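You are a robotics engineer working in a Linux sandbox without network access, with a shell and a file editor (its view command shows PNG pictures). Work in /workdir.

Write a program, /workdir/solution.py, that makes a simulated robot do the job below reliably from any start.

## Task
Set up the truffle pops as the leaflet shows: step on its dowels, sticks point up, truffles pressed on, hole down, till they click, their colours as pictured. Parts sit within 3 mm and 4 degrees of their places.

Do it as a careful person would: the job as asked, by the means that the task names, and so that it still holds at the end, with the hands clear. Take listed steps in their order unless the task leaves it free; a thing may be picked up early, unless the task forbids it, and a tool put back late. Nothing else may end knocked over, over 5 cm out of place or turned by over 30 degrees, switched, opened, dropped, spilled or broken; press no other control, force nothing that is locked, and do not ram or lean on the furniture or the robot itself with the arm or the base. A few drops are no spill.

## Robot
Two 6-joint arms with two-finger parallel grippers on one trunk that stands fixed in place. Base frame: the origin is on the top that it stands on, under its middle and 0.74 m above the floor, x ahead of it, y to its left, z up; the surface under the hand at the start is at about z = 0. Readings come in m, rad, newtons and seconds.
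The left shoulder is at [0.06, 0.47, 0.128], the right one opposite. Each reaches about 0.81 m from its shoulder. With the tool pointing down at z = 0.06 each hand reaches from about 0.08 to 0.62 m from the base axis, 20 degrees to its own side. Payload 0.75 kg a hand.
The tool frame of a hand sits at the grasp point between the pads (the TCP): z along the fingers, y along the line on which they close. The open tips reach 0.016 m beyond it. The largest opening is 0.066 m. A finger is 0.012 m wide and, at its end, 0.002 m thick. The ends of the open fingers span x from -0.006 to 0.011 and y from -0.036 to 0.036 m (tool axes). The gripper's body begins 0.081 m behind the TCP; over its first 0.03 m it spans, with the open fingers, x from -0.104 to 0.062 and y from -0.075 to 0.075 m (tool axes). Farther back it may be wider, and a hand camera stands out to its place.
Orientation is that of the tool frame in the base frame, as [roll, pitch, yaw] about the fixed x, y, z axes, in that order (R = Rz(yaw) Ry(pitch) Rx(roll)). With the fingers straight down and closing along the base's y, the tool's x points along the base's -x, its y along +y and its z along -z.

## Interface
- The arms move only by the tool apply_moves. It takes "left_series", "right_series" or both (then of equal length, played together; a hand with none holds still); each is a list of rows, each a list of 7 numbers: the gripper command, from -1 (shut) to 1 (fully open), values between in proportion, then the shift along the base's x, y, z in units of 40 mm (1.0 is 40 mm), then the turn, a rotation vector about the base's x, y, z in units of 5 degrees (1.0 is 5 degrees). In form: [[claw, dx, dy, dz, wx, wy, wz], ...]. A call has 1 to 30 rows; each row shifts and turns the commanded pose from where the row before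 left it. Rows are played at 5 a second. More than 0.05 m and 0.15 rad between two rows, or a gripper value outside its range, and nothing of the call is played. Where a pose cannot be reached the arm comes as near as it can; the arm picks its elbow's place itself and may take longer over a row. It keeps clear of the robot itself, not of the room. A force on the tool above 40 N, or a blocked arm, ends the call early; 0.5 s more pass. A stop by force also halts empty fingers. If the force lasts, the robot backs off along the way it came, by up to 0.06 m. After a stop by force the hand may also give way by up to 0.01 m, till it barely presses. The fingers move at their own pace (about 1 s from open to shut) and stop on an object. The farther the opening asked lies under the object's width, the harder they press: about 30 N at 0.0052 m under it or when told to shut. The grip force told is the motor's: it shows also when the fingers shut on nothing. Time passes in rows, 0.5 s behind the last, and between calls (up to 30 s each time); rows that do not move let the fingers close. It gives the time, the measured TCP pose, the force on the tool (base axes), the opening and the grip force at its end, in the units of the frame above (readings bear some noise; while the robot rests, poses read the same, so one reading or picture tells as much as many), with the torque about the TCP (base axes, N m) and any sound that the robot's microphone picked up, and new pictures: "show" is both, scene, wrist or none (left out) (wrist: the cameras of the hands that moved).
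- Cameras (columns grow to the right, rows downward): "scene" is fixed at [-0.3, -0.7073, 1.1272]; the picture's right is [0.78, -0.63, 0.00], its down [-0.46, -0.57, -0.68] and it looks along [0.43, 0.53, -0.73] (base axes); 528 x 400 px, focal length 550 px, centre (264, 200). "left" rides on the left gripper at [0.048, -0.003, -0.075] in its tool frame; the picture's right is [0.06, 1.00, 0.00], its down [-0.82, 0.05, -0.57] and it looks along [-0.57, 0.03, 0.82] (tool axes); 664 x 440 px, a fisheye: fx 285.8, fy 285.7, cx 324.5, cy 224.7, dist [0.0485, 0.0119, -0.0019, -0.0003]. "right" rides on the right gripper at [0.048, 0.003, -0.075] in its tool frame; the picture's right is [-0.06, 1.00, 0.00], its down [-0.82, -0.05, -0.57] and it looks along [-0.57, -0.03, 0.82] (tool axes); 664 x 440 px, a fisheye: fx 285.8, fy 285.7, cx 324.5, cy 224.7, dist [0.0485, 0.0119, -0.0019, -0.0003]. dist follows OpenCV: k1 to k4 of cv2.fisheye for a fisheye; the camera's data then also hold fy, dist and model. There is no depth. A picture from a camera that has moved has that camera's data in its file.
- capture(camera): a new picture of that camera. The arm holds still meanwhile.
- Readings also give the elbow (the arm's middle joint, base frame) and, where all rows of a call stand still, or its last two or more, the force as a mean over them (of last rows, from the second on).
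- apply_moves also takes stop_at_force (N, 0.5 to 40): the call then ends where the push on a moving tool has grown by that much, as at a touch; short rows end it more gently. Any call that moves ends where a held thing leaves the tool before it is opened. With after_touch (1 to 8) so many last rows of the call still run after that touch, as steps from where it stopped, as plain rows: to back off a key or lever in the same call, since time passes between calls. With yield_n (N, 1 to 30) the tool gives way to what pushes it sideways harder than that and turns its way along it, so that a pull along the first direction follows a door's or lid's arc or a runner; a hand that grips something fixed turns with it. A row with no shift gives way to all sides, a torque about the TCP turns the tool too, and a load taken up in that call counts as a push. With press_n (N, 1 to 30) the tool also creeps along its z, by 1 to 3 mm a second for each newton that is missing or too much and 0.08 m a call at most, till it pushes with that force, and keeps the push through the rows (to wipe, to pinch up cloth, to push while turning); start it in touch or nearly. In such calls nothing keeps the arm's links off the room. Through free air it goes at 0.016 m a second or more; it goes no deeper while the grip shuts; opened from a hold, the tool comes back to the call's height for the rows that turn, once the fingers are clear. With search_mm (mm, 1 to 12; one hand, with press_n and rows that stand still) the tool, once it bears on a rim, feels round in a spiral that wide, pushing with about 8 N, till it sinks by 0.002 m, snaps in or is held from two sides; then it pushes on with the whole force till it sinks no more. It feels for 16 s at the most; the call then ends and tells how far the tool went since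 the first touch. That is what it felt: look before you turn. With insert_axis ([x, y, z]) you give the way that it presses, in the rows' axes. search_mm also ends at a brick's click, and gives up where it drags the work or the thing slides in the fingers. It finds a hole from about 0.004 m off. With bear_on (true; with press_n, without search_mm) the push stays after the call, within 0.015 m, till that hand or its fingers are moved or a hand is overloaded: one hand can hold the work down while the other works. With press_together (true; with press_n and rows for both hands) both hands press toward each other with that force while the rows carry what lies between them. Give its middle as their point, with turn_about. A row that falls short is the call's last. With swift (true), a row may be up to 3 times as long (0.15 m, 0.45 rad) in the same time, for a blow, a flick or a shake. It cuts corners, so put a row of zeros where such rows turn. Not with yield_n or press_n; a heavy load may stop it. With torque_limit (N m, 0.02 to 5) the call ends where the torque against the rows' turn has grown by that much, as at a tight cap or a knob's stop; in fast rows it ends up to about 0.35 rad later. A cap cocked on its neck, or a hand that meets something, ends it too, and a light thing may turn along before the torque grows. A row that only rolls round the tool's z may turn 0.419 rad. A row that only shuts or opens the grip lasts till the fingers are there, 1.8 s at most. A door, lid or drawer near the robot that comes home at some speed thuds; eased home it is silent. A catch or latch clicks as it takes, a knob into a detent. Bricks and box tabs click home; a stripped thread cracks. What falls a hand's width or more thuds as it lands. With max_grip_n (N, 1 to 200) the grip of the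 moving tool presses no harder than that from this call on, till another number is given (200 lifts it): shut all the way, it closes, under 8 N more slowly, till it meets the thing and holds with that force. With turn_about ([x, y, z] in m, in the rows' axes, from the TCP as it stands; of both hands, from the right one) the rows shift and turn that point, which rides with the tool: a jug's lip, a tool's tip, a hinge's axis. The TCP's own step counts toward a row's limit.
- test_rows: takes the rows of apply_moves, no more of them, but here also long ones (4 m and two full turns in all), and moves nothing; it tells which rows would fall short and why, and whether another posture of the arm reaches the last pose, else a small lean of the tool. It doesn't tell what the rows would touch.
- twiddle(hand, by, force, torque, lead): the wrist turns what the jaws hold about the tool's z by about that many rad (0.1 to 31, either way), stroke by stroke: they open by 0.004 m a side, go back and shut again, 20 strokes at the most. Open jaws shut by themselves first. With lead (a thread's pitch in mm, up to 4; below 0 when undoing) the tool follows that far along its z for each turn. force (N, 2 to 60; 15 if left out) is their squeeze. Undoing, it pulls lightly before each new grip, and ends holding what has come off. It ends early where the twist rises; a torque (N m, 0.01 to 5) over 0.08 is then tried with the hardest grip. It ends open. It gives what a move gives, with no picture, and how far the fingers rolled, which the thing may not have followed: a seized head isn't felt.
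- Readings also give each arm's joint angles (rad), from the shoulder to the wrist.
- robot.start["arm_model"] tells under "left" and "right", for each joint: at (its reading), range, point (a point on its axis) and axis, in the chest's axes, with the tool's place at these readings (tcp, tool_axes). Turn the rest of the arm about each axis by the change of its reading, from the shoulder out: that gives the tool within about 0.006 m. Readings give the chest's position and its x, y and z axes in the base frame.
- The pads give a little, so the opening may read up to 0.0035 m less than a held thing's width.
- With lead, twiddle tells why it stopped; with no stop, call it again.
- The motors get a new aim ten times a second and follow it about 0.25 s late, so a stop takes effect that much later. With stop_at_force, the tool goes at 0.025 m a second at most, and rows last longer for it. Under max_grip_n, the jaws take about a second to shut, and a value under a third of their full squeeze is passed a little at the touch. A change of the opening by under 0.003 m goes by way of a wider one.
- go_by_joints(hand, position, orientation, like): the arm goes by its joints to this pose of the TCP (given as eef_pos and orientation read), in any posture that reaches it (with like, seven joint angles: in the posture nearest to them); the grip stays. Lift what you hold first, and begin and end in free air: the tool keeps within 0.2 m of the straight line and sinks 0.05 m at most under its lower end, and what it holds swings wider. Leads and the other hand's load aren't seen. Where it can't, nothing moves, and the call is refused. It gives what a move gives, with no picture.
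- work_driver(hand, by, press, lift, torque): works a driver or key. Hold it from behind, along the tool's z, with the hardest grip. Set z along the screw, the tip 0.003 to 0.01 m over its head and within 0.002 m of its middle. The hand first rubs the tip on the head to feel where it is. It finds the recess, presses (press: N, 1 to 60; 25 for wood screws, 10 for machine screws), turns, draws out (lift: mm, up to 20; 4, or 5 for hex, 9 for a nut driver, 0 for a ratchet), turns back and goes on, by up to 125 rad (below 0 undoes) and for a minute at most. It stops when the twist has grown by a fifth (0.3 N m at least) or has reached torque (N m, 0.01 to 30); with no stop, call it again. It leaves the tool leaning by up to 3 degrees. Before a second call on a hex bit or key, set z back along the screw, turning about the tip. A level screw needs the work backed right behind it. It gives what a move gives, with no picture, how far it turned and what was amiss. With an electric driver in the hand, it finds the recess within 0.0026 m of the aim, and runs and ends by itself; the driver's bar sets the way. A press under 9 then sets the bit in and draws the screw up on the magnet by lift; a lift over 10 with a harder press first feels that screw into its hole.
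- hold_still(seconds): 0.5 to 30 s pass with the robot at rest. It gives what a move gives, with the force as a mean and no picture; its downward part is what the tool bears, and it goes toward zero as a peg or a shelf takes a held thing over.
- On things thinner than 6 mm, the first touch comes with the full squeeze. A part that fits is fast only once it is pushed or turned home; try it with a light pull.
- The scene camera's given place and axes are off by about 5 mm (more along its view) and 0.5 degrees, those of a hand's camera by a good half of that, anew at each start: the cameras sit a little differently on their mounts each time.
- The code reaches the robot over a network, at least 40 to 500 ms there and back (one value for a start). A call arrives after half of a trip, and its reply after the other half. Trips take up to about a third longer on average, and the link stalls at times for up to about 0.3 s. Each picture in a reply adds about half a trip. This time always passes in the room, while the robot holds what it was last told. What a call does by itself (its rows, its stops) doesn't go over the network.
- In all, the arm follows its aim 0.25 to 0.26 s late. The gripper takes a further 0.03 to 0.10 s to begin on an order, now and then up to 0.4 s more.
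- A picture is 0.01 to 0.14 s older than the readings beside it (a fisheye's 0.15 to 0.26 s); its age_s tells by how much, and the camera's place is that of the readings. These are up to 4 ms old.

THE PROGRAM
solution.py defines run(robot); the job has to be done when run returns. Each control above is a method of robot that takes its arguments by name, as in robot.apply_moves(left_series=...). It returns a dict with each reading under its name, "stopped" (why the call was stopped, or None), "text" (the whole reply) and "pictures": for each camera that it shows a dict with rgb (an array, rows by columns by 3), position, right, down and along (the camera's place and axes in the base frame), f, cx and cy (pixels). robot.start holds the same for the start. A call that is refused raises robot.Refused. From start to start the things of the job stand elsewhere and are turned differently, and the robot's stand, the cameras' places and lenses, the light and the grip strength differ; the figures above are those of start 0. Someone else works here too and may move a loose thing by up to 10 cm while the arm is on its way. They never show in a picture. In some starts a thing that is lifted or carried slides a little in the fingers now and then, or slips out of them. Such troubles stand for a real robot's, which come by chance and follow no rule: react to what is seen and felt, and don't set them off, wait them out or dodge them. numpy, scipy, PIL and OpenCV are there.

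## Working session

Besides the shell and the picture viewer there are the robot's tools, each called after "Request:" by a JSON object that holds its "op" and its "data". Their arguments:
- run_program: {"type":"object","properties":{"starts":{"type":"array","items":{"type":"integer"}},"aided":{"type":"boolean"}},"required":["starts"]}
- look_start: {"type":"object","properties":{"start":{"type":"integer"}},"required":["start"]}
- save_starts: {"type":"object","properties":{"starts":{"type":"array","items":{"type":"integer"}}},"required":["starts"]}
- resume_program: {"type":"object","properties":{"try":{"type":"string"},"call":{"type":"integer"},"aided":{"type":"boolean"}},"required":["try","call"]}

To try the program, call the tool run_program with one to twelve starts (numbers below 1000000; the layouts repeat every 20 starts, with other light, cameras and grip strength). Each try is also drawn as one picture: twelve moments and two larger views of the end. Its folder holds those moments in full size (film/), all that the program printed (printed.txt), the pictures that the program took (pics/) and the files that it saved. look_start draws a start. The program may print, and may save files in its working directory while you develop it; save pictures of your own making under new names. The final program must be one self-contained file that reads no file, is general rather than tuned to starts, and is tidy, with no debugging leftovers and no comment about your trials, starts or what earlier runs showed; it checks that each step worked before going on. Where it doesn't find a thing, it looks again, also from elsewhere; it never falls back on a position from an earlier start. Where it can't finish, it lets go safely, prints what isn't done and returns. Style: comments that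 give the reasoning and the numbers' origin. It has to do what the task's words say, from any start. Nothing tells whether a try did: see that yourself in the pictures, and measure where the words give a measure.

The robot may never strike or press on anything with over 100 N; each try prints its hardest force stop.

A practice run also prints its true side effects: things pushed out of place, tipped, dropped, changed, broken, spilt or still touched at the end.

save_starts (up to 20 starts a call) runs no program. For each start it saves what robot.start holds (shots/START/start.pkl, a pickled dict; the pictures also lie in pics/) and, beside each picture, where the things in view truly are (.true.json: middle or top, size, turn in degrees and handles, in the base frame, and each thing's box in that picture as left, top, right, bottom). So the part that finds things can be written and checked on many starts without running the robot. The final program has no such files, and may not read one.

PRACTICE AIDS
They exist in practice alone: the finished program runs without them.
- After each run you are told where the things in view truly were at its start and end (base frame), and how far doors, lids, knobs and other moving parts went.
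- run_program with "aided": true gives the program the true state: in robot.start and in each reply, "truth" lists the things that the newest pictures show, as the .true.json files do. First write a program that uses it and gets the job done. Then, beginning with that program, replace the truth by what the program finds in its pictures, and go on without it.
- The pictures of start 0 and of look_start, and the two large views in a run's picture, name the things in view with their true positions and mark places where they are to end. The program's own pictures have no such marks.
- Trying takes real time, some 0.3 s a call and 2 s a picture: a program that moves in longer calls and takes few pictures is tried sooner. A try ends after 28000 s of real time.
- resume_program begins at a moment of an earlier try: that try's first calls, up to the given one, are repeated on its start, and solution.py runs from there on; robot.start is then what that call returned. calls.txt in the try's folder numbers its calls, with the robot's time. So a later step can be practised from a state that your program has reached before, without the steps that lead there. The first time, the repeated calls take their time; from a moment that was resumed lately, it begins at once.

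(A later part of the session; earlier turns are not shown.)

```bash
cd /workdir; cat runs/006*/log.txt | cut -c1-200
```

```text
[6 14]       fit l holder e618 h0 s2.8 [-4.2  1.8  6.1] [3.5 0.5 1.5]
[6 14]       fit l holder e618 h0 s2.8 [-4.2  1.8  6.1] [3.5 0.5 1.5]
[7 18]       fit l stand e722 h4 s3.2 [-2.2  0.2 -7.4] [ 0.5 -0.7 -0.4]
[7 18]       fit l stand e722 h0 s3.3 [ 2.1 -0.2 -7.5] [-0.5  0.6 -0.4]
[7 18]       fit l stand e722 h4 s3.2 [-2.2  0.2 -7.4] [ 0.5 -0.7 -0.4]
[8 22]       fit l step e515 h6 s1.6 [0.7 0.4 1.3] [-1.7 -0.1  1. ]
[8 22]       fit l step e515 h6 s1.6 [0.7 0.4 1.3] [-1.7 -0.1  1. ]
[9 26]       fit l stand e831 h3 s1.1 [ 2.8 -0.2 -0.8] [ 0.2 -0.4  0.1]
[10 30]       fit l stand e654 h4 s2.1 [ 3.1 -2.4 -3.4] [-0.3 -0.7  0.4]
[11 34]       fit l stand e623 h2 s1.5 [-0.4  1.7 -0.5] [-0.2  0.3  0.1]
[13 46]       fit r stand e669 h4 s1.6 [ 5.3 10.6  2. ] [-0.3 -0.2  2.6]
[14 50]       fit r stand e706 h4 s1.2 [-0.1 -0.5  1.5] [-0.3  0.  -0.2]
[15 56]       fit r stand e600 h3 s1.7 [ 1.7 -1.7 -1.2] [-0.5 -0.6 -0.4]
[21 77] cpu 4.360909066
[21 77] stand TRUE d[-2.7  0.1 -4. ] z0.034 yaw101.0 tilt0 100.42236434161329 [0.002 0.002 1.   ]
[21 77] step TRUE d[ -1.2   2.2 -14.7] z0.029 yaw-90.0 tilt0 89.78756068643482 [-0.022  0.002  1.   ]
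[21 77] None
[21 77] raspberry [322.1 128.5  27. ] TRUE d[-4.1  1.5  2. ] z0.029 yaw-83.0 tilt0
[21 77] almond [ 196.5 -217.5   27. ] TRUE d[-0.5 -1.5  2. ] z0.029 yaw51.0 tilt0
[21 77] raspberry [ 299.8 -311.6   27. ] TRUE d[-2.8 -0.4  6. ] z0.033 yaw-71.0 tilt0
[21 77] cocoa [ 363.3 -302.8   27. ] TRUE d[-4.3 -0.2  6. ] z0.033 yaw-177.0 tilt0
[21 77] cocoa [ 472.7 -197.4   27. ] TRUE d[-1.7  2.4  2. ] z0.029 yaw-165.0 tilt0
[21 77] almond [445.1  -0.8  27. ] TRUE d[-3.1  1.8  2. ] z0.029 yaw-14.0 tilt0
[21 77] almond [ 456.8 -288.8   27. ] TRUE d[-1.8  0.8  2. ] z0.029 yaw159.0 tilt0
[21 77] raspberry [ 198.2 -429.5   27. ] TRUE d[  2.8  -4.5 -12. ] z0.015 yaw172.0 tilt127
[23 86]       fit l step e648 h4 s1.0 [ 0.1 -1.2  0.3] [-0.2  0.5  0.1]
[24 88]       fit l step e778 h4 s0.6 [-0.3  0.   0.4] [-0.2  0.   0. ]
[24 88] settle [-0.5 -2.5  1.7] [-0.2 -0.4 -0.1]
[25 89]       fit l step e772 h4 s1.0 [ 0.1 -0.1 -0.2] [-0.1  0.1  0.1]
[25 89] settle [0.2 1.1 1.2] [0.3 0.1 0.4]
[26 91]       fit l step e766 h4 s0.9 [ 0.2 -0.1 -0.3] [-0.1 -0.1  0. ]
[26 91] settle [-0.1 -0.3  1.6] [ 0.  -0.   0.1]
[27 93] opening 0.0435 TRUE d[-2.8  0.5  0.3] z0.029 yaw-90.0 tilt0
[28 95] inhand 666 3 [-1.3  0.4  0.2] [ 0.5  0.4 -0.1] TRUE d[-2.3  2.2 -0.2] z0.071 yaw-90.0 tilt0 [ 6.8 -8.2 -1.6]
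[29 98]       fit l stand e187 h0 s0.2 [ 0.2  0.4 -0.1] [ 0.1 -0.   0. ]
[29 98] inhand 448 4 [ 1.7  0.1 -0.2] [0.1 0.4 0.2] TRUE d[-2.8 -1.2  2.6] z0.112 yaw-79.0 tilt0 [ 1.4 -2.9 -2.4]
[30 100]       fit l stand e240 h1 s1.0 [ 0.8 -0.1 -0. ] [ 0.1 -0.   0.1]
[30 100] settle [ 1.2  0.2 -3.2] [ 0.3  0.1 -0.3]
[31 102]       fit l stand e248 h1 s0.9 [ 0.2 -0.6 -0. ] [ 0.   0.  -0.1]
[31 102] settle [ 1.6  0.6 -0.4] [0.1 0.1 0.1]
[32 104]       fit l stand e248 h1 s1.1 [-0.1 -0.7  0.1] [-0.   0.1 -0.1]
[32 104] settle [-0.  -1.7  1. ] [-0.3  0.1  0.2]
[33 105]       fit l stand e241 h1 s1.3 [ 0.3  0.6 -0.4] [ 0.2 -0.   0. ]
[33 105] settle [ 0.5 -0.8  0.3] [-0.3  0.   0. ]
[33 105] inhand 392 4 [ 0.  0. -0.] [ 0.1 -0.  -0. ] TRUE d[-3.3 -0.4  2.1] z0.074 yaw-80.0 tilt2 [-1.4  2.2 -3.9]
[34 108]       fit l stand e0 h0 s0.0 [0. 0. 0.] [0. 0. 0.]
[34 108] inhand 0 0 [0. 0. 0.] [0. 0. 0.] TRUE d[-3.5 -0.2  2.8] z0.058 yaw-79.0 tilt2 [-1.4  1.4 -2.4]
[34 108] rel [-0.2  0.3  2. ] [ 0.1  0.2 -0. ]
[35 111] push 4 [-0.5  1.9  5.4] [-0.1  0.1 -0.2] [-0.   0.3  0.1]
[36 114] push 8 [-1.9  5.8 10.1] [-0.6  0.1 -0.9] [ 0.1 -0.3  0.1]
[37 116] push 14 [ 0.7 -7.2 11.4] [-0.1  0.3 -1.4] [-0.2  0.3 -0.2]
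[39 118]       fit l stand e0 h0 s0.0 [0. 0. 0.] [0. 0. 0.]
[39 118] inhand 0 0 [0. 0. 0.] [0. 0. 0.] TRUE d[-3.2 -0.4  3.3] z0.055 yaw-80.0 tilt1 [ 1.2 -5.3 -1.9]
[39 118] rel [ 0.1  0.6 -1.5] [-0.2  0.2 -0.3]
[41 122]       fit l stand e580 h7 s5.5 [1.2 1.8 1.4] [-1.2  0.2 -0.5]
[41 122] TRUE d[-3.  -1.9  1.1] z0.054 yaw-80.0 tilt2
[42 127]       fit r stand e474 h2 s4.2 [-1.5 -1.6  4.2] [-2.   0.5  0. ]
[44 132]       fit l holder e354 h0 s2.8 [-1.4 -2.3  2. ] [-1.   0.4 -0.2]
[45 135]       fit l holder e758 h0 s1.5 [ 0.4 -0.5 -0.4] [-0.4 -0.2  0.2]
[45 135] settle [ 2.8 -0.5 -1.4] [ 0.6 -0.9  0.1]
[46 136]       fit l holder e783 h0 s1.0 [-0.1 -0.4  0.1] [-0.2  0.   0. ]
[46 136] settle [-0.8  0.4 -0.8] [0.6 0.2 0.3]
[47 138]       fit l holder e784 h0 s0.3 [ 0.1  0.2 -0.1] [ 0. -0.  0.]
[47 138] settle [ 0.9 -1.1  0.1] [ 0.1 -0.4  0.4]
[48 140]       fit l holder e784 h0 s0.6 [ 0.2 -0.3  0. ] [-0.1 -0.   0. ]
[48 140] settle [-0.4  0.3 -0.2] [0.1 0.1 0. ]
[49 141] opening 0.0034 TRUE d[-0.5  3.2 -3.6] z0.07 yaw-90.0 tilt1
[50 144] [ 1.8 -0.8 -0.5]
[51 146] lifted TRUE d[-1.5  3.2 -3.8] z0.182 yaw-92.0 tilt1
[52 149]       fit l stand e377 h3 s1.0 [0.  0.7 0. ] [-0.1  0.1  0. ]
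[53 151]       fit l stand e371 h3 s1.1 [-0.1  0.   0.3] [-0.2  0.  -0.2]
[53 151] settle [ 0.6 -1.3  0.3] [-0.1 -0.1 -0.5]
[54 153]       fit l stand e371 h3 s0.7 [-0.2  0.2 -0. ] [-0.1  0.1 -0. ]
[54 153] settle [ 0.3 -1.1  1.2] [-0.2 -0.2 -0.5]
[55 154]       fit l stand e366 h3 s0.7 [ 0.3 -0.1 -0.2] [-0.1 -0.  -0. ]
[55 154] settle [-0.2  0.7  0.2] [ 0.3 -0.1 -0.5]
[56 156]       fit l stand e359 h3 s0.6 [-0.1 -0.1  0.1] [-0.1  0.1 -0. ]
[56 156] settle [-0.3  0.7  0.4] [ 0.2  0.1 -0.1]
[57 157]       fit r stand e465 h2 s1.4 [-0.6 -0.2 -0.2] [-0.2  0.2 -0.1]
[57 157] hover TRUE d[ 0.1  0.1 -2.5] z0.122 yaw-87.0 tilt1
[58 159] down -0.004 [-0.4  0.8 -5.4] [ 0.2 -2.   0.3] TRUE d[-0.6  0.4 12.1] z0.109 yaw-88.0 tilt1
[59 161] down -0.012 [ -0.3   0.6 -12.8] [ 0.4 -4.1  0.8] TRUE d[-0.6  0.4  5.1] z0.102 yaw-88.0 tilt1
[60 163] down -0.018 [  0.1  -1.7 -14.5] [0.  0.2 5.9] TRUE d[-0.6 -0.6  3.1] z0.1 yaw-88.0 tilt1
[61 166] push 3 [  0.5  -3.6 -15.5] [-0.3  2.6 16.2] TRUE d[-0.6 -0.6  3.1] z0.1 yaw-89.0 tilt2
[62 168] push 7 [  0.1  -1.5 -19.7] [-1.8 -0.7 16.4] TRUE d[-0.6 -0.6  3.1] z0.1 yaw-89.0 tilt1
[63 171] push 12 [ -0.4   1.9 -20.2] [-0.1 -3.2 17.4] TRUE d[-0.6  1.4  3.1] z0.1 yaw-90.0 tilt2
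[66 176]       fit l stand e428 h6 s1.3 [-0.2  0.2  0. ] [-0.2  0.1 -0.2]
[66 176] done TRUE d[-2.   1.4  3.3] z0.1 yaw-90.0 tilt4
[69 187]       fit l holder e700 h0 s2.7 [ 0.3 -0.9  0.4] [-0.7  0.2  0.4]
[70 189]       fit l holder e985 h0 s3.0 [-0.5 -0.3 -0.9] [-0.7  0.1  0.3]
[70 189] settle [ 0.  -0.4 -0.3] [-1.  -1.3  0. ]
[71 191] opening 0.0037 TRUE d[-1.2  3.5 -3.8] z0.07 yaw-89.0 tilt0
[72 193] [ 2.1 -0.7 -1. ]
[73 195] lifted TRUE d[-0.8  3.5 -3.7] z0.182 yaw-89.0 tilt2
[75 205]       fit l stand e377 h4 s1.9 [ 0.5 -0.7  1.3] [-0.2  0.1  0.1]
[76 206]       fit l stand e373 h3 s1.2 [-0.4 -1.1  0.6] [-0.2  0.1  0. ]
[76 206] settle [-0.7 -1.9  0. ] [-1.1 -0.6  0.1]
[77 208]       fit l stand e370 h3 s1.1 [-0.1  0.8  0.1] [0.1 0.1 0.1]
[77 208] settle [ 0.4  0.7 -0.4] [-0.5 -0.   0.1]
[78 210]       fit l stand e366 h3 s1.2 [-0.2 -0.6  0.5] [-0.1  0.1  0. ]
[78 210] settle [ 0.9 -0.8  1.3] [-0.1 -0.4 -0. ]
[79 211]       fit l stand e367 h3 s0.5 [ 0.3 -0.1  0.1] [-0. -0. -0.]
[79 211] settle [ 0.1 -0.3 -0.3] [-0.2 -0.1  0.1]
[80 212]       fit r stand e450 h2 s1.1 [-0.1 -0.4  0.2] [-0.2  0.1 -0.1]
[80 212] hover TRUE d[ 0.7 -2.  -0.6] z0.125 yaw89.0 tilt1
[81 215] down -0.004 [ 0.4  0.8 -4.2] [1.3 0.1 0.2] TRUE d[ 1.6 -1.6 14.7] z0.112 yaw89.0 tilt1
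[82 217] down -0.012 [  0.2   0.8 -11.9] [-0.3  1.4 -0.2] TRUE d[ 1.6 -1.6  6.7] z0.104 yaw88.0 tilt1
[83 219] down -0.018 [  0.5  -1.7 -13.8] [-0.4  1.4  4.3] TRUE d[ 1.6 -2.6  4.7] z0.102 yaw86.0 tilt3
[84 222] push 3 [  1.   -2.4 -15.3] [-1.3  0.2 13.4] TRUE d[ 1.6 -3.6  3.7] z0.101 yaw85.0 tilt3
[85 224] push 7 [  0.4  -2.  -18.4] [-0.5  1.7 17. ] TRUE d[ 1.6 -2.6  3.7] z0.101 yaw85.0 tilt2
[86 227] push 12 [  0.5   3.  -24.8] [ 0.6 -2.3 17.4] TRUE d[ 1.6 -0.6  3.7] z0.101 yaw84.0 tilt1
[89 231]       fit l stand e443 h5 s1.5 [-0.2 -1.   0.5] [-0.4  0.  -0.2]
[89 231] done TRUE d[-0.  -0.6  3.8] z0.101 yaw85.0 tilt3
[91 237]       fit l holder e468 h0 s2.3 [ 0.7 -0.6  1.7] [-0.  -0.1  0.2]
[92 239]       fit l holder e675 h0 s1.6 [-0.  -1.  -0.5] [-0.1 -0.1  0.2]
[92 239] settle [ 1.5 -0.2 -2.3] [0.2 0.1 0.4]
[93 241]       fit l holder e660 h0 s1.5 [ 0.7  0.4 -0.2] [ 0.1 -0.2  0. ]
[93 241] settle [ 0.2  0.3 -1.4] [0.3 0.3 0.3]
[94 242] opening 0.0037 TRUE d[-2.2  3.6 -3.9] z0.07 yaw-90.0 tilt1
[95 245] [-1.8  0.8 -0.6]
[96 247] lifted TRUE d[-2.2  2.8 -4. ] z0.183 yaw-90.0 tilt1
[97 251]       fit l stand e371 h3 s1.2 [-0.6 -0.9  0.7] [-0.3  0.2 -0.1]
[98 253]       fit l stand e387 h3 s1.1 [ 0.4 -0.6  0.1] [-0.2  0.   0. ]
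[98 253] settle [ 1.  -0.1  1.7] [-0.1  0.  -0.1]
[99 254]       fit l stand e388 h3 s1.3 [-0.5 -0.1 -0.1] [-0.1  0.2 -0. ]
[99 254] settle [ 0.7 -0.4  1.3] [-0.1 -0.1 -0.1]
[100 256]       fit l stand e382 h3 s0.9 [ 0.2 -0.1  0.2] [-0.1  0.  -0. ]
[100 256] settle [-0.1  0.9  1.2] [ 0.1  0.1 -0.1]
[101 257]       fit l stand e385 h3 s1.1 [ 0.1 -0.2 -0.4] [-0.1  0.   0. ]
[101 257] settle [0.3 0.1 0.9] [ 0.  -0.2 -0.1]
[102 259]       fit r stand e452 h2 s0.9 [-0.1  0.4 -0.3] [-0.1  0.1  0.1]
[102 259] hover TRUE d[ 1.6 -0.4 -3. ] z0.093 yaw-89.0 tilt1
[103 261] down -0.004 [ 0.1  0.8 -3.6] [-0.8  2.9 -0.8] TRUE d[ 2.3 -0.8 13.1] z0.082 yaw-89.0 tilt1
[104 263] down -0.012 [  0.5   0.9 -12.2] [-0.6  2.6 -0.9] TRUE d[2.3 0.2 5.1] z0.074 yaw-88.0 tilt1
[105 264] down -0.018 [  1.   -0.1 -13.7] [-1.5  5.2  0.8] TRUE d[ 2.3 -0.8  3.1] z0.072 yaw-88.0 tilt1
[106 267] push 3 [  1.7  -1.7 -14.3] [ 1.7  0.5 13.7] TRUE d[ 2.3 -0.8  3.1] z0.072 yaw-88.0 tilt2
[107 270] push 7 [  1.2  -1.3 -18.4] [ 2.5 -2.4 17.1] TRUE d[ 2.3 -0.8  3.1] z0.072 yaw-88.0 tilt2
[108 272] push 12 [  0.8   2.8 -25.7] [ 1.8 -2.1 15.4] TRUE d[2.3 0.2 3.1] z0.072 yaw-87.0 tilt1
[111 277]       fit l stand e461 h4 s1.2 [ 0.  -0.9  0.6] [-0.2  0.1 -0. ]
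[111 277] done TRUE d[-0.8  1.2  5. ] z0.074 yaw-87.0 tilt5
```

```bash
cd /workdir && wc -l src/*.py dev.py x1.py && cat src/10_geom.py src/20_chain.py
```

```text
   86 src/10_geom.py
   52 src/20_chain.py
  226 src/30_view.py
  186 src/40_shapes.py
  243 src/50_arm.py
   51 src/60_room.py
  240 src/70_bench.py
   57 dev.py
   62 x1.py
 1203 total
import itertools

import cv2
import numpy as np
from scipy import ndimage
from scipy.spatial import KDTree
from scipy.spatial.transform import Rotation

# ---------------------------------------------------------------------------
# Geometry. Lengths are in m and poses are 4 x 4 matrices.
# ---------------------------------------------------------------------------

DEG = np.pi / 180
X, Y, UP = np.eye(3)
inv, norm = np.linalg.inv, np.linalg.norm


def unit(v):
    return v / (norm(v, axis=-1, keepdims=True) + 1e-12)


def turn(vector):
    """Rotation matrix of a rotation vector."""
    return cv2.Rodrigues(np.asarray(vector, float))[0]


def turn_of(matrix):
    """Rotation vector of a rotation matrix."""
    return Rotation.from_matrix(matrix).as_rotvec()


def turn_between(a, b):
    """The least rotation that takes direction a to direction b."""
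    return turn(unit(np.cross(a, b)) * angle(a, b))


def angle(a, b):
    return np.arctan2(norm(np.cross(a, b), axis=-1), np.sum(a * b, axis=-1))


def pose(point=(0, 0, 0), axes=None):
    result = np.eye(4)
    result[:3, 3] = point
    if axes is not None:
        result[:3, :3] = axes
    return result


def nudge(six):
    """The pose made of a shift and a rotation vector."""
    return pose(six[:3], turn(six[3:]))


def nudge_of(frame):
    return np.r_[frame[:3, 3], turn_of(frame[:3, :3])]


def carry(frame, points):
    return np.asarray(points) @ frame[:3, :3].T + frame[:3, 3]


def raised(frame, height):
    return pose(UP * height) @ frame


def at_height(frame, z):
    return raised(frame, z - frame[2, 3])


def heading(vector):
    return np.arctan2(vector[1], vector[0])


def level(azimuth):
    return np.array([np.cos(azimuth), np.sin(azimuth), 0.0])


def tool_axes(azimuth, lean):
    """Fingers down, then swung by `lean` toward `azimuth`; they close along a level line."""
    return turn(UP * azimuth) @ turn(Y * (np.pi - lean))


def circle(count):
    angles = np.arange(count) * 2 * np.pi / count
    return np.c_[np.cos(angles), np.sin(angles)]


# ---------------------------------------------------------------------------
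# An arm's joints
# ---------------------------------------------------------------------------


class Chain:
    """Waist, shoulder, elbow and a three-joint wrist, with the lengths of the arm model."""

    FLANGE = turn(Y * np.pi / 2)  # the fingers point along the last link

    def __init__(self, model, chest):
        points = np.array(model["point"]) + chest
        self.shoulder = points[1]
        self.upper, self.fore = norm(points[3] - points[1]), norm(points[5] - points[3])
        self.hand = norm(np.add(model["tcp"], chest) - points[5])

    def forward(self, joints):
        """The tool's pose, and its shift and turn for each rad of each joint."""
        axes, point, hinges, places = np.eye(3), self.shoulder, [], []
        links = (0, self.upper, self.fore, 0, 0, self.hand)
        for value, hinge, link in zip(joints, (UP, Y, Y, X, Y, X), links):
            hinges.append(axes @ hinge)
            places.append(point)
            axes = axes @ turn(hinge * value)
            point = point + axes[:, 0] * link
        jacobian = np.c_[np.cross(hinges, point - np.array(places)), hinges].T
        return pose(point, axes @ self.FLANGE), jacobian

    def to_wrist(self, tool):
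        return tool[:3, 3] - self.hand * tool[:3, 2] - self.shoulder

    def joints(self, tool):
        """The joint angles for a pose, elbow up and wrist bent downward."""
        wrist = self.to_wrist(tool)
        cosine = (wrist @ wrist - self.upper ** 2 - self.fore ** 2) / (2 * self.upper * self.fore)
        waist, elbow = heading(wrist), np.arccos(np.clip(cosine, -1, 1))
        lift = -np.arctan2(wrist[2], norm(wrist[:2]))
        lift -= np.arctan2(self.fore * np.sin(elbow), self.upper + self.fore * np.cos(elbow))
        rest = (turn(UP * waist) @ turn(Y * (lift + elbow))).T @ tool[:3, :3] @ self.FLANGE.T
        return np.array([waist, lift, elbow, np.arctan2(rest[1, 0], -rest[2, 0]),
                         np.arccos(np.clip(rest[0, 0], -1, 1)), np.arctan2(rest[0, 1], rest[0, 2])])

    def spare(self, tool):
        """How far a pose lies inside the arm's range, in m; a joint's rad counts as 0.1 m.

        A straight elbow or wrist is left out too: there a tiny shift needs a big joint move.
        """
        _, _, elbow, roll, bend, spin = self.joints(tool)
        stretch = self.upper + self.fore - 0.012 - norm(self.to_wrist(tool))
        return min(stretch, 0.1 * min(2.6 - elbow, 1.7 - abs(roll), bend - 0.3, 2.12 - bend, 2.9 - abs(spin)))
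```

```bash
cd /workdir && cat src/30_view.py src/40_shapes.py
```

```text
# ---------------------------------------------------------------------------
# Pictures
# ---------------------------------------------------------------------------


def sample(image, pixels):
    """Bilinear values of an image at (column, row) places."""
    if image.ndim == 3:
        return np.stack([sample(image[..., i], pixels) for i in range(3)], axis=-1)
    pixels = np.asarray(pixels)
    return ndimage.map_coordinates(image, [pixels[..., 1], pixels[..., 0]], order=1, mode="nearest")


class View:
    """One picture with its lens, and the edges and holes found in it."""

    def __init__(self, picture):
        self.focal = np.array([picture["f"], picture.get("fy", picture["f"])])
        self.centre = np.array([picture["cx"], picture["cy"]])
        self.dist = picture.get("dist")
        axes = np.c_[picture["right"], picture["down"], picture["along"]]
        self.frame = pose(picture["position"], turn(turn_of(axes)))
        self.raw = np.asarray(picture["rgb"])
        self.size = np.array(self.raw.shape[1::-1])
        self.rgb, self.white = self._balanced()
        self.soft = cv2.GaussianBlur(self.rgb, (0, 0), 1.1)
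        self.light = self.soft.mean(axis=2)
        red, green, blue = np.moveaxis(self.soft, 2, 0)
        # Colour differences are nil on board, tray, counter and their shadows. Being linear in
        # the pixel values, they keep an edge in place however blurred the picture is.
        self.shade = {"blue": (green + blue) / 2 - red, "wood": red - blue,
                      "warm": red - (green + blue) / 2, "dark": -self.light}
        self._found = {}

    def _balanced(self):
        """Take out the colour cast: most of any picture is grey board, counter and wall."""
        image = self.raw.astype(np.float32)
        pixels = cv2.blur(image, (5, 5))[::4, ::4].reshape(-1, 3) + 1
        pixels = pixels[(pixels.min(axis=1) > 50) & (pixels.max(axis=1) < 250)]
        tint = np.log(pixels / pixels[:, 1:2])
        cast, white = np.zeros(3, np.float32), 150.0
        for spread in (0.25, 0.08, 0.08, 0.08):
            grey = np.abs(tint - cast).max(axis=1) < spread
            if grey.any():
                cast, white = np.median(tint[grey], axis=0), np.percentile(pixels[grey, 1], 85)
        return image / np.exp(cast), white

    def _bent(self, theta):
        return 1 + sum(k * theta ** (2 * i + 2) for i, k in enumerate(self.dist))

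    def project(self, points):
        """Pixels of points that are given in the camera's frame."""
        points = np.asarray(points, float)
        if self.dist is None:
            return points[..., :2] / np.maximum(points[..., 2:], 1e-6) * self.focal + self.centre
        theta = np.arctan2(norm(points[..., :2], axis=-1), points[..., 2])[..., None]
        theta = np.minimum(theta, 1.5)
        return unit(points[..., :2]) * theta * self._bent(theta) * self.focal + self.centre

    def rays(self, pixels):
        """Unit rays of pixels, in the camera's frame."""
        flat = (np.asarray(pixels, float) - self.centre) / self.focal
        radius = norm(flat, axis=-1, keepdims=True)
        theta = np.arctan(radius)
        if self.dist is not None:
            for _ in range(8):
                theta = radius / self._bent(theta)
        return np.concatenate([unit(flat) * np.sin(theta), np.cos(theta)], axis=-1)

    def pixels(self, points):
        """Pixels of points that are given in the base frame."""
        return self.project(carry(inv(self.frame), points))

    def shows(self, pixels, margin=3):
        inside = np.all((pixels >= margin) & (pixels < self.size - margin), axis=-1)
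        return inside & (norm(pixels - self.centre, axis=-1) < 325 - margin)  # the fisheye's rim

    def tint(self, kind):
        """A colour difference as a share of the brightness."""
        if ("tint", kind) not in self._found:
            self._found["tint", kind] = self.shade[kind] / (self.light + 10)
        return self._found["tint", kind]

    def edges(self, kind):
        """Subpixel outline points of one kind of thing: their rays, and the way to its inside."""
        if kind not in self._found:
            slope = np.dstack([cv2.Sobel(self.shade[kind], -1, 1, 0),
                               cv2.Sobel(self.shade[kind], -1, 0, 1)]) / 8
            steep = np.hypot(slope[..., 0], slope[..., 1])
            rows, columns = np.nonzero(steep > (4.0 if kind == "dark" else 1.8))  # over the grain
            places, inward = np.c_[columns, rows].astype(float), unit(slope[rows, columns])
            before, here, after = (sample(steep, places + k * inward) for k in (-1, 0, 1))
            crest = (here > before) & (here >= after) & self.shows(places, 5)
            shift = 0.5 * (before - after) / np.minimum(before - 2 * here + after, -1e-6)
            places, inward = (places + inward * shift[:, None])[crest], inward[crest]
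            inner, outer = places + 3 * inward, places - 4 * inward
            if kind == "dark":
                keep = sample(self.light, inner) < 0.4 * self.white
            else:
                # An edge against something black is a finger's outline, not the thing's.
                keep = sample(self.light, outer) > 0.25 * self.white
                keep &= sample(self.tint(kind), inner) > 0.12
                outside = sample(self.tint(kind), outer)
                keep &= np.abs(outside) < 0.09 if kind == "blue" else outside < 0.16
            rays = self.rays(places[keep])
            self._found[kind] = rays, unit(self.rays((places + inward)[keep]) - rays)
        return self._found[kind]

    def holes(self):
        """Rays to the dark spots that have blue all round them."""
        if "holes" not in self._found:
            green = cv2.GaussianBlur(self.rgb[..., 1], (0, 0), 0.7)
            depth = 1 - green / (cv2.morphologyEx(green, cv2.MORPH_CLOSE, np.ones((45, 45))) + 1)
            _, _, boxes, middles = cv2.connectedComponentsWithStats((depth > 0.4).astype(np.uint8))
            spots = []
            for (left, top, width, height, area), middle in zip(boxes[1:], middles[1:]):
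                half = np.array([width, height]) / 2
                ring = middle + circle(16) * (half + 4)
                if area < 4 or half.max() > 25 or not self.shows(ring, 1).all():
                    continue
                if sample(self.tint("blue"), ring).min() < 0.1 or sample(depth, ring).max() > 0.3:
                    continue
                if sample(self.tint("blue"), middle + circle(16) * half).min() < -0.05:
                    continue  # the shaded side of a dowel
                rows, columns = np.mgrid[top - 3:top + height + 3, left - 3:left + width + 3]
                grid = np.c_[columns.ravel(), rows.ravel()]
                darkness = 1 - sample(green, grid) / np.median(sample(green, ring))
                weight = np.clip(darkness - 0.15, 1e-6, 0.25)
                spots.append(weight @ grid / weight.sum())
            self._found["holes"] = self.rays(np.reshape(spots, (-1, 2)))
        return self._found["holes"]


class Fit:
    """The pose of a shape before a camera, refined from a guess against edges and holes.

    `shape(eye)` gives the outline as seen from `eye` in the shape's own frame: a dict from kind
    of edge to line segments, and the middles of its holes. `spread` is the guess's covariance.
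    """

    EDGE_WEIGHT = 0.5   # per pixel: neighbouring edge points err alike, so each counts little
    HOLE_WEIGHT = 2.5

    def __init__(self, view, shape, guess, spread, reach):
        self.view, self.guess = view, guess
        prior = inv(spread)
        self.change = np.zeros(6)
        gates = [reach]
        while gates[-1] > 1.5:
            gates.append(max(1.5, gates[-1] * 0.65))
        for gate in gates + [1.5]:
            misses, weight = self._match(shape, gate)
            for _ in range(2):
                miss = misses(self.change)
                slope = np.stack([misses(self.change + d) - miss for d in np.eye(6) * 1e-6], 1) * 1e6
                trust = (weight * 1.5 / gate) ** 2 / (1 + (miss / (0.4 * gate)) ** 2)
                stiffness = prior + slope.T @ (slope * trust[:, None])
                self.change -= np.linalg.solve(stiffness, prior @ self.change + slope.T @ (trust * miss))
        self.pose = guess @ nudge(self.change)
        self.spread = inv(stiffness)
        self.surprise = float(np.sqrt(self.change @ prior @ self.change))

    def _match(self, shape, gate):
        """Pair what is seen with the shape's nearest parts, up to `gate` pixels away."""
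        focal = self.view.focal[0]
        frame = self.guess @ nudge(self.change)
        outlines, holes = shape(inv(frame)[:3, 3])
        lines = []
        for kind, segments in outlines.items():
            rays, inward = self.view.edges(kind)
            start, end = np.moveaxis(unit(carry(frame, segments)), 1, 0)
            normals = unit(np.cross(start, end))
            alongside = (rays @ np.cross(normals, start).T > 0.006) & (rays @ np.cross(end, normals).T > 0.006)
            gap = np.where(alongside & (inward @ normals.T > 0.9), np.abs(rays @ normals.T) * focal, np.inf)
            near = gap.min(axis=1) < gate
            lines.append((rays[near], segments, gap.argmin(axis=1)[near]))
        spots = self.view.holes() if len(holes) else np.zeros((0, 3))
        holes = np.reshape(holes, (-1, 3))[:len(spots) and None]
        if len(spots):
            gap = norm(unit(carry(frame, holes))[:, None] - spots, axis=2) * focal
            nearest = gap.argmin(axis=1)
            near = (gap.min(axis=1) < gate + 1) & (gap.argmin(axis=0)[nearest] == np.arange(len(holes)))
            holes, spots = holes[near], spots[nearest[near]]
        self.support = np.concatenate([np.bincount(which, minlength=len(s)) for _, s, which in lines])
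        self.edge_count, self.hole_count = int(self.support.sum()), len(holes)

        def misses(change):
            moved = self.guess @ nudge(change)
            parts = []
            for rays, segments, which in lines:
                ends = carry(moved, segments)
                parts.append(np.sum(rays * unit(np.cross(ends[:, 0], ends[:, 1]))[which], axis=1))
            return np.concatenate(parts + [(unit(carry(moved, holes)) - spots).ravel()]) * focal

        return misses, np.repeat([self.EDGE_WEIGHT, self.HOLE_WEIGHT], [self.edge_count, 3 * len(holes)])


def facing(segments, eye, inside):
    """Order each segment's ends so that the point `inside` lies on its normal's side."""
    segments = np.array(segments, float)
    wrong = np.cross(segments[:, 0] - eye, segments[:, 1] - eye) @ (inside - eye) < 0
    segments[wrong] = segments[wrong, ::-1]
    return segments


def block_outline(size, eye, top=(0, 0, 0)):
    """The edges of a block between a face that is seen and one that isn't."""
    bounds = np.array([[-0.5, -0.5, -1], [0.5, 0.5, 0]]) * size + top
    seen = [eye < bounds[0], eye > bounds[1]]
    segments = []
    for axis, side_b, side_c in itertools.product(range(3), (0, 1), (0, 1)):
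        b, c = (axis + 1) % 3, (axis + 2) % 3
        if seen[side_b][b] != seen[side_c][c]:
            ends = bounds.copy()
            ends[:, b], ends[:, c] = bounds[side_b, b], bounds[side_c, c]
            segments.append(ends)
    return facing(segments or [bounds], eye, bounds.mean(axis=0))


def rod_outline(start, end, radius, eye):
    """The two long edges of a round rod."""
    ends = np.array([start, end])
    side = radius * unit(np.cross(ends[1] - ends[0], eye - ends[0]))
    return facing([ends + side, ends - side], eye, ends.mean(axis=0))


# ---------------------------------------------------------------------------
# The parts. Sizes are those of the kit, measured with the hand cameras. A block's frame lies
# in the middle of its top, x along its length.
# ---------------------------------------------------------------------------

BOARD_Z = 0.014                          # top of the white board on the counter
SIZE = {"stand": np.array([0.220, 0.110, 0.022]),
        "step": np.array([0.220, 0.044, 0.030]),
        "holder": np.array([0.160, 0.0815, 0.027])}
TOP_Z = {"stand": 0.040, "step": 0.044, "holder": 0.041}
COLOUR = {"stand": "blue", "step": "blue", "holder": "wood"}
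COLUMNS = (-0.081, -0.027, 0.027, 0.081)  # the stick holes of both rows
DOWELS = (-0.054, 0.054)
ROW_Y = 0.029                            # dowels on the +y side, the lower holes opposite
DOWEL_HEIGHT = 0.014
STEP_SEAT = pose([0, ROW_Y, SIZE["step"][2]])
MOUTH = 0.0008                           # a hole looks dark from under its chamfer on
STICK_LENGTH, STICK_RADIUS = 0.100, 0.0025
HOLE_DEPTH = 0.020
TRUFFLE_RADIUS = 0.0155
# The eight places in the stand's frame, as the leaflet reads: the step's row, then the lower.
PLACES = np.array([[x, ROW_Y, SIZE["step"][2]] for x in COLUMNS] + [[x, -ROW_Y, 0] for x in COLUMNS])
SLOTS = np.array([[x, y, 0] for y in (-0.025, 0.025) for x in (-0.063, -0.021, 0.021, 0.063)])
STEP_HOLES = np.array([[x, 0, -MOUTH] for x in COLUMNS + DOWELS])


def step_shape(eye):
    return {"blue": block_outline(SIZE["step"], eye)}, STEP_HOLES


def stand_shape(with_step, planted):
    def shape(eye):
        outline = [block_outline(SIZE["stand"], eye)]
        holes = [PLACES[i] - UP * MOUTH for i in range(0 if with_step else 4, 8) if i not in planted]
        if with_step:
            outline.append(block_outline(SIZE["step"], eye, STEP_SEAT[:3, 3]))
            holes += list(carry(STEP_SEAT, STEP_HOLES[4:]))
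        return {"blue": np.concatenate(outline)}, holes
    return shape


def holder_shape(filled):
    def shape(eye):
        sticks = [rod_outline(SLOTS[i] + UP * 0.005, SLOTS[i] + UP * 0.068, STICK_RADIUS, eye) for i in filled]
        return {"wood": np.concatenate([block_outline(SIZE["holder"], eye)] + sticks)}, []
    return shape


def fingers_shape(opening):
    """Three edges of each finger: its end, its far inner edge and its near outer edge."""
    corners = np.array([[4.8, 0, 16], [-4.8, 0, 16], [-25.2, 5.6, -40], [4.85, 1.55, 16], [12.95, 19.6, -25]])

    def shape(eye):
        fingers = [(corners / 1000 + Y * opening / 2) * [1, side, 1] for side in (-1, 1)]
        edges = [facing(f[[[0, 1], [1, 2], [3, 4]]], eye, f.mean(axis=0)) for f in fingers]
        return {"dark": np.concatenate(edges)}, []
    return shape


def find_block(view, name, taken=None):
    """Where a block of this size and colour best fits the picture, to about a centimetre.

    The picture is laid out on the plane of the block's top, and a rectangle that wants the
    colour inside and none round it is tried at each place and turn. `taken` is the stand's pose
    when the step, which has the same colour, is sought. Gives the pose, or None.
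    """
    cell = 0.005
    x, y = np.meshgrid(np.arange(-0.02, 0.64, cell), np.arange(-0.6, 0.6, cell), indexing="ij")
    points = np.dstack([x, y, np.full_like(x, TOP_Z[name] - 0.008)])
    pixels = view.pixels(points)
    coloured = sample(view.tint(COLOUR[name]), pixels) > (0.13 if COLOUR[name] == "blue" else 0.4)
    grey = sample(view.light, pixels) > 0.3 * view.white  # the black robot hides: no vote
    votes = np.where(coloured, 1.0, -1.0 * grey) * view.shows(pixels)
    if taken is not None:
        on_stand = np.abs(carry(inv(taken), points)[..., :2]) < SIZE["stand"][:2] / 2 + 0.01
        votes[on_stand.all(axis=2)] = -1
    u, v = np.mgrid[-28:29, -28:29] * cell
    best, found = 0.35, None
    for yaw in np.arange(0, 180, 4) * DEG:
        beyond = np.maximum(np.abs(u * np.cos(yaw) + v * np.sin(yaw)) - SIZE[name][0] / 2,
                            np.abs(v * np.cos(yaw) - u * np.sin(yaw)) - SIZE[name][1] / 2)
        inside, around = 1.0 * (beyond < 0), 1.0 * ((beyond > 0.005) & (beyond < 0.025))
        score = cv2.filter2D(votes, -1, inside) - 0.5 * cv2.filter2D(np.maximum(votes, 0), -1, around)
        score = cv2.GaussianBlur(score, (0, 0), 1) / inside.sum()
        if score.max() > best:
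            best, at = score.max(), np.unravel_index(score.argmax(), score.shape)
            found = pose([x[at], y[at], TOP_Z[name]], turn(UP * yaw))
    return found


def flavour_of(rgb):
    """Name a colour by where its green lies between its red and blue, whatever the light."""
    red, green, blue = rgb
    hue = (red - green) / max(red - blue, 1.0)
    return "almond" if hue < 0.56 else "cocoa" if hue < 1.02 else "raspberry"


class Ball:
    """A truffle's outline fitted near a guess (camera frame): its middle, cover and flavour."""

    def __init__(self, view, guess, reach):
        rays, inward = view.edges("warm")
        way, radius = unit(guess), np.arcsin(min(0.9, TRUFFLE_RADIUS / norm(guess)))
        near = angle(rays, way) < radius + 2 * reach / view.focal[0]
        rays, inward = rays[near], inward[near]
        self.middle, self.cover, self.flavour = guess, 0.0, None
        for gate in np.geomspace(reach, 0.8 + 5 * radius, 7) / view.focal[0]:
            toward = unit(way - rays * (rays @ way)[:, None])
            miss = angle(rays, way) - radius
            good = (np.abs(miss) < gate) & (np.sum(toward * inward, axis=1) > 0.85)
            if good.sum() < 10:
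                return
            slope = np.c_[toward, -np.ones(len(rays))][good]
            change = np.linalg.solve(slope.T @ slope + np.diag([0.1, 0.1, 0.1, 2.0])
                                     + 1e3 * np.outer(np.r_[way, 0], np.r_[way, 0]), -slope.T @ miss[good])
            way, radius = unit(way + change[:3]), max(radius + change[3], 0.005)
        self.middle = way * TRUFFLE_RADIUS / np.sin(radius)
        self.cover = len(np.unique(np.floor(heading(toward[good].T) / (15 * DEG)))) / 24
        self.colour = self._colour(view, way, radius)
        if self.colour is not None:
            self.flavour = flavour_of(self.colour)

    @staticmethod
    def _colour(view, way, radius):
        disc = np.concatenate([circle(12) * share for share in (0.25, 0.5, 0.7)])
        disc = view.project(way) + disc * radius * view.focal
        warm = sample(view.tint("warm"), disc) > 0.15
        return np.median(sample(view.soft, disc)[warm], axis=0) if warm.mean() > 0.6 else None


def find_truffles(view, height=0.027):
    """The truffles lying in a picture, as (middle in the base frame, Ball)."""
    rays, inward = view.edges("warm")
    eye, axes = view.frame[:3, 3], view.frame[:3, :3]
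    ways = rays
    for _ in range(2):  # each edge point votes for a middle one radius inward
        distance = (eye[2] - height) / np.maximum(-ways @ axes[2], 0.05)
        ways = unit(rays + inward * (TRUFFLE_RADIUS / distance)[:, None])
    votes = (ways * distance[:, None])[distance < 0.55]
    found = []
    while len(votes):
        tree = KDTree(votes)
        rim = 2 * np.pi * TRUFFLE_RADIUS * view.focal[0] / norm(votes, axis=1)
        share = tree.query_ball_point(votes, 0.005, return_length=True) / rim
        if share.max() < 0.25:
            break
        guess = votes[share.argmax()]
        votes = votes[norm(votes - guess, axis=1) > 0.015]
        ball = Ball(view, guess, 5)
        middle = carry(view.frame, ball.middle)
        # Its size tells its distance: a printed one or a dowel would hang in the air or be buried.
        if ball.flavour and ball.cover > 0.45 and abs(middle[2] - height) < 0.018 + 0.07 * eye[2]:
            way = unit(middle - eye)
            found.append((eye + way * (height - eye[2]) / way[2], ball))
    return found


def read_leaflet(view):
    """The eight flavours in the panel FROM ABOVE and the rays to them, or None.

    That panel is the one blue patch that encloses eight coloured discs. It shows the step's
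    row on top, so its left to right is the stand's x.
    """
    blue = (view.tint("blue") > 0.09).astype(np.uint8)
    for outline in cv2.findContours(blue, cv2.RETR_EXTERNAL, cv2.CHAIN_APPROX_SIMPLE)[0]:
        hull = cv2.convexHull(outline)
        area = cv2.contourArea(hull)
        if area < 600:
            continue
        panel = cv2.fillConvexPoly(np.zeros_like(blue), hull, 1)
        _, labels, boxes, middles = cv2.connectedComponentsWithStats(panel * (view.tint("warm") > 0.1))
        discs = np.array([i for i in range(1, len(boxes)) if boxes[i, cv2.CC_STAT_AREA] > area / 120])
        if len(discs) != 8:
            continue
        rays = view.rays(middles[discs]) @ view.frame[:3, :3].T
        left, high = rays[:, 1] / rays[:, 0], rays[:, 2] / rays[:, 0]
        order = np.concatenate([row[np.argsort(-left[row])] for row in np.argsort(-high).reshape(2, 4)])
        seen = np.c_[left, high][order]
        mapping = cv2.findHomography(seen, PLACES[:, :2].copy())[0]
        if mapping is None or np.abs(cv2.perspectiveTransform(seen[None], mapping) - PLACES[:, :2]).max() > 0.004:
            continue
        core = circle(8) * np.sqrt(area) * 0.03
        return [flavour_of(sample(view.soft, middles[i] + core).mean(axis=0)) for i in discs[order]], rays[order]
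    return None
```

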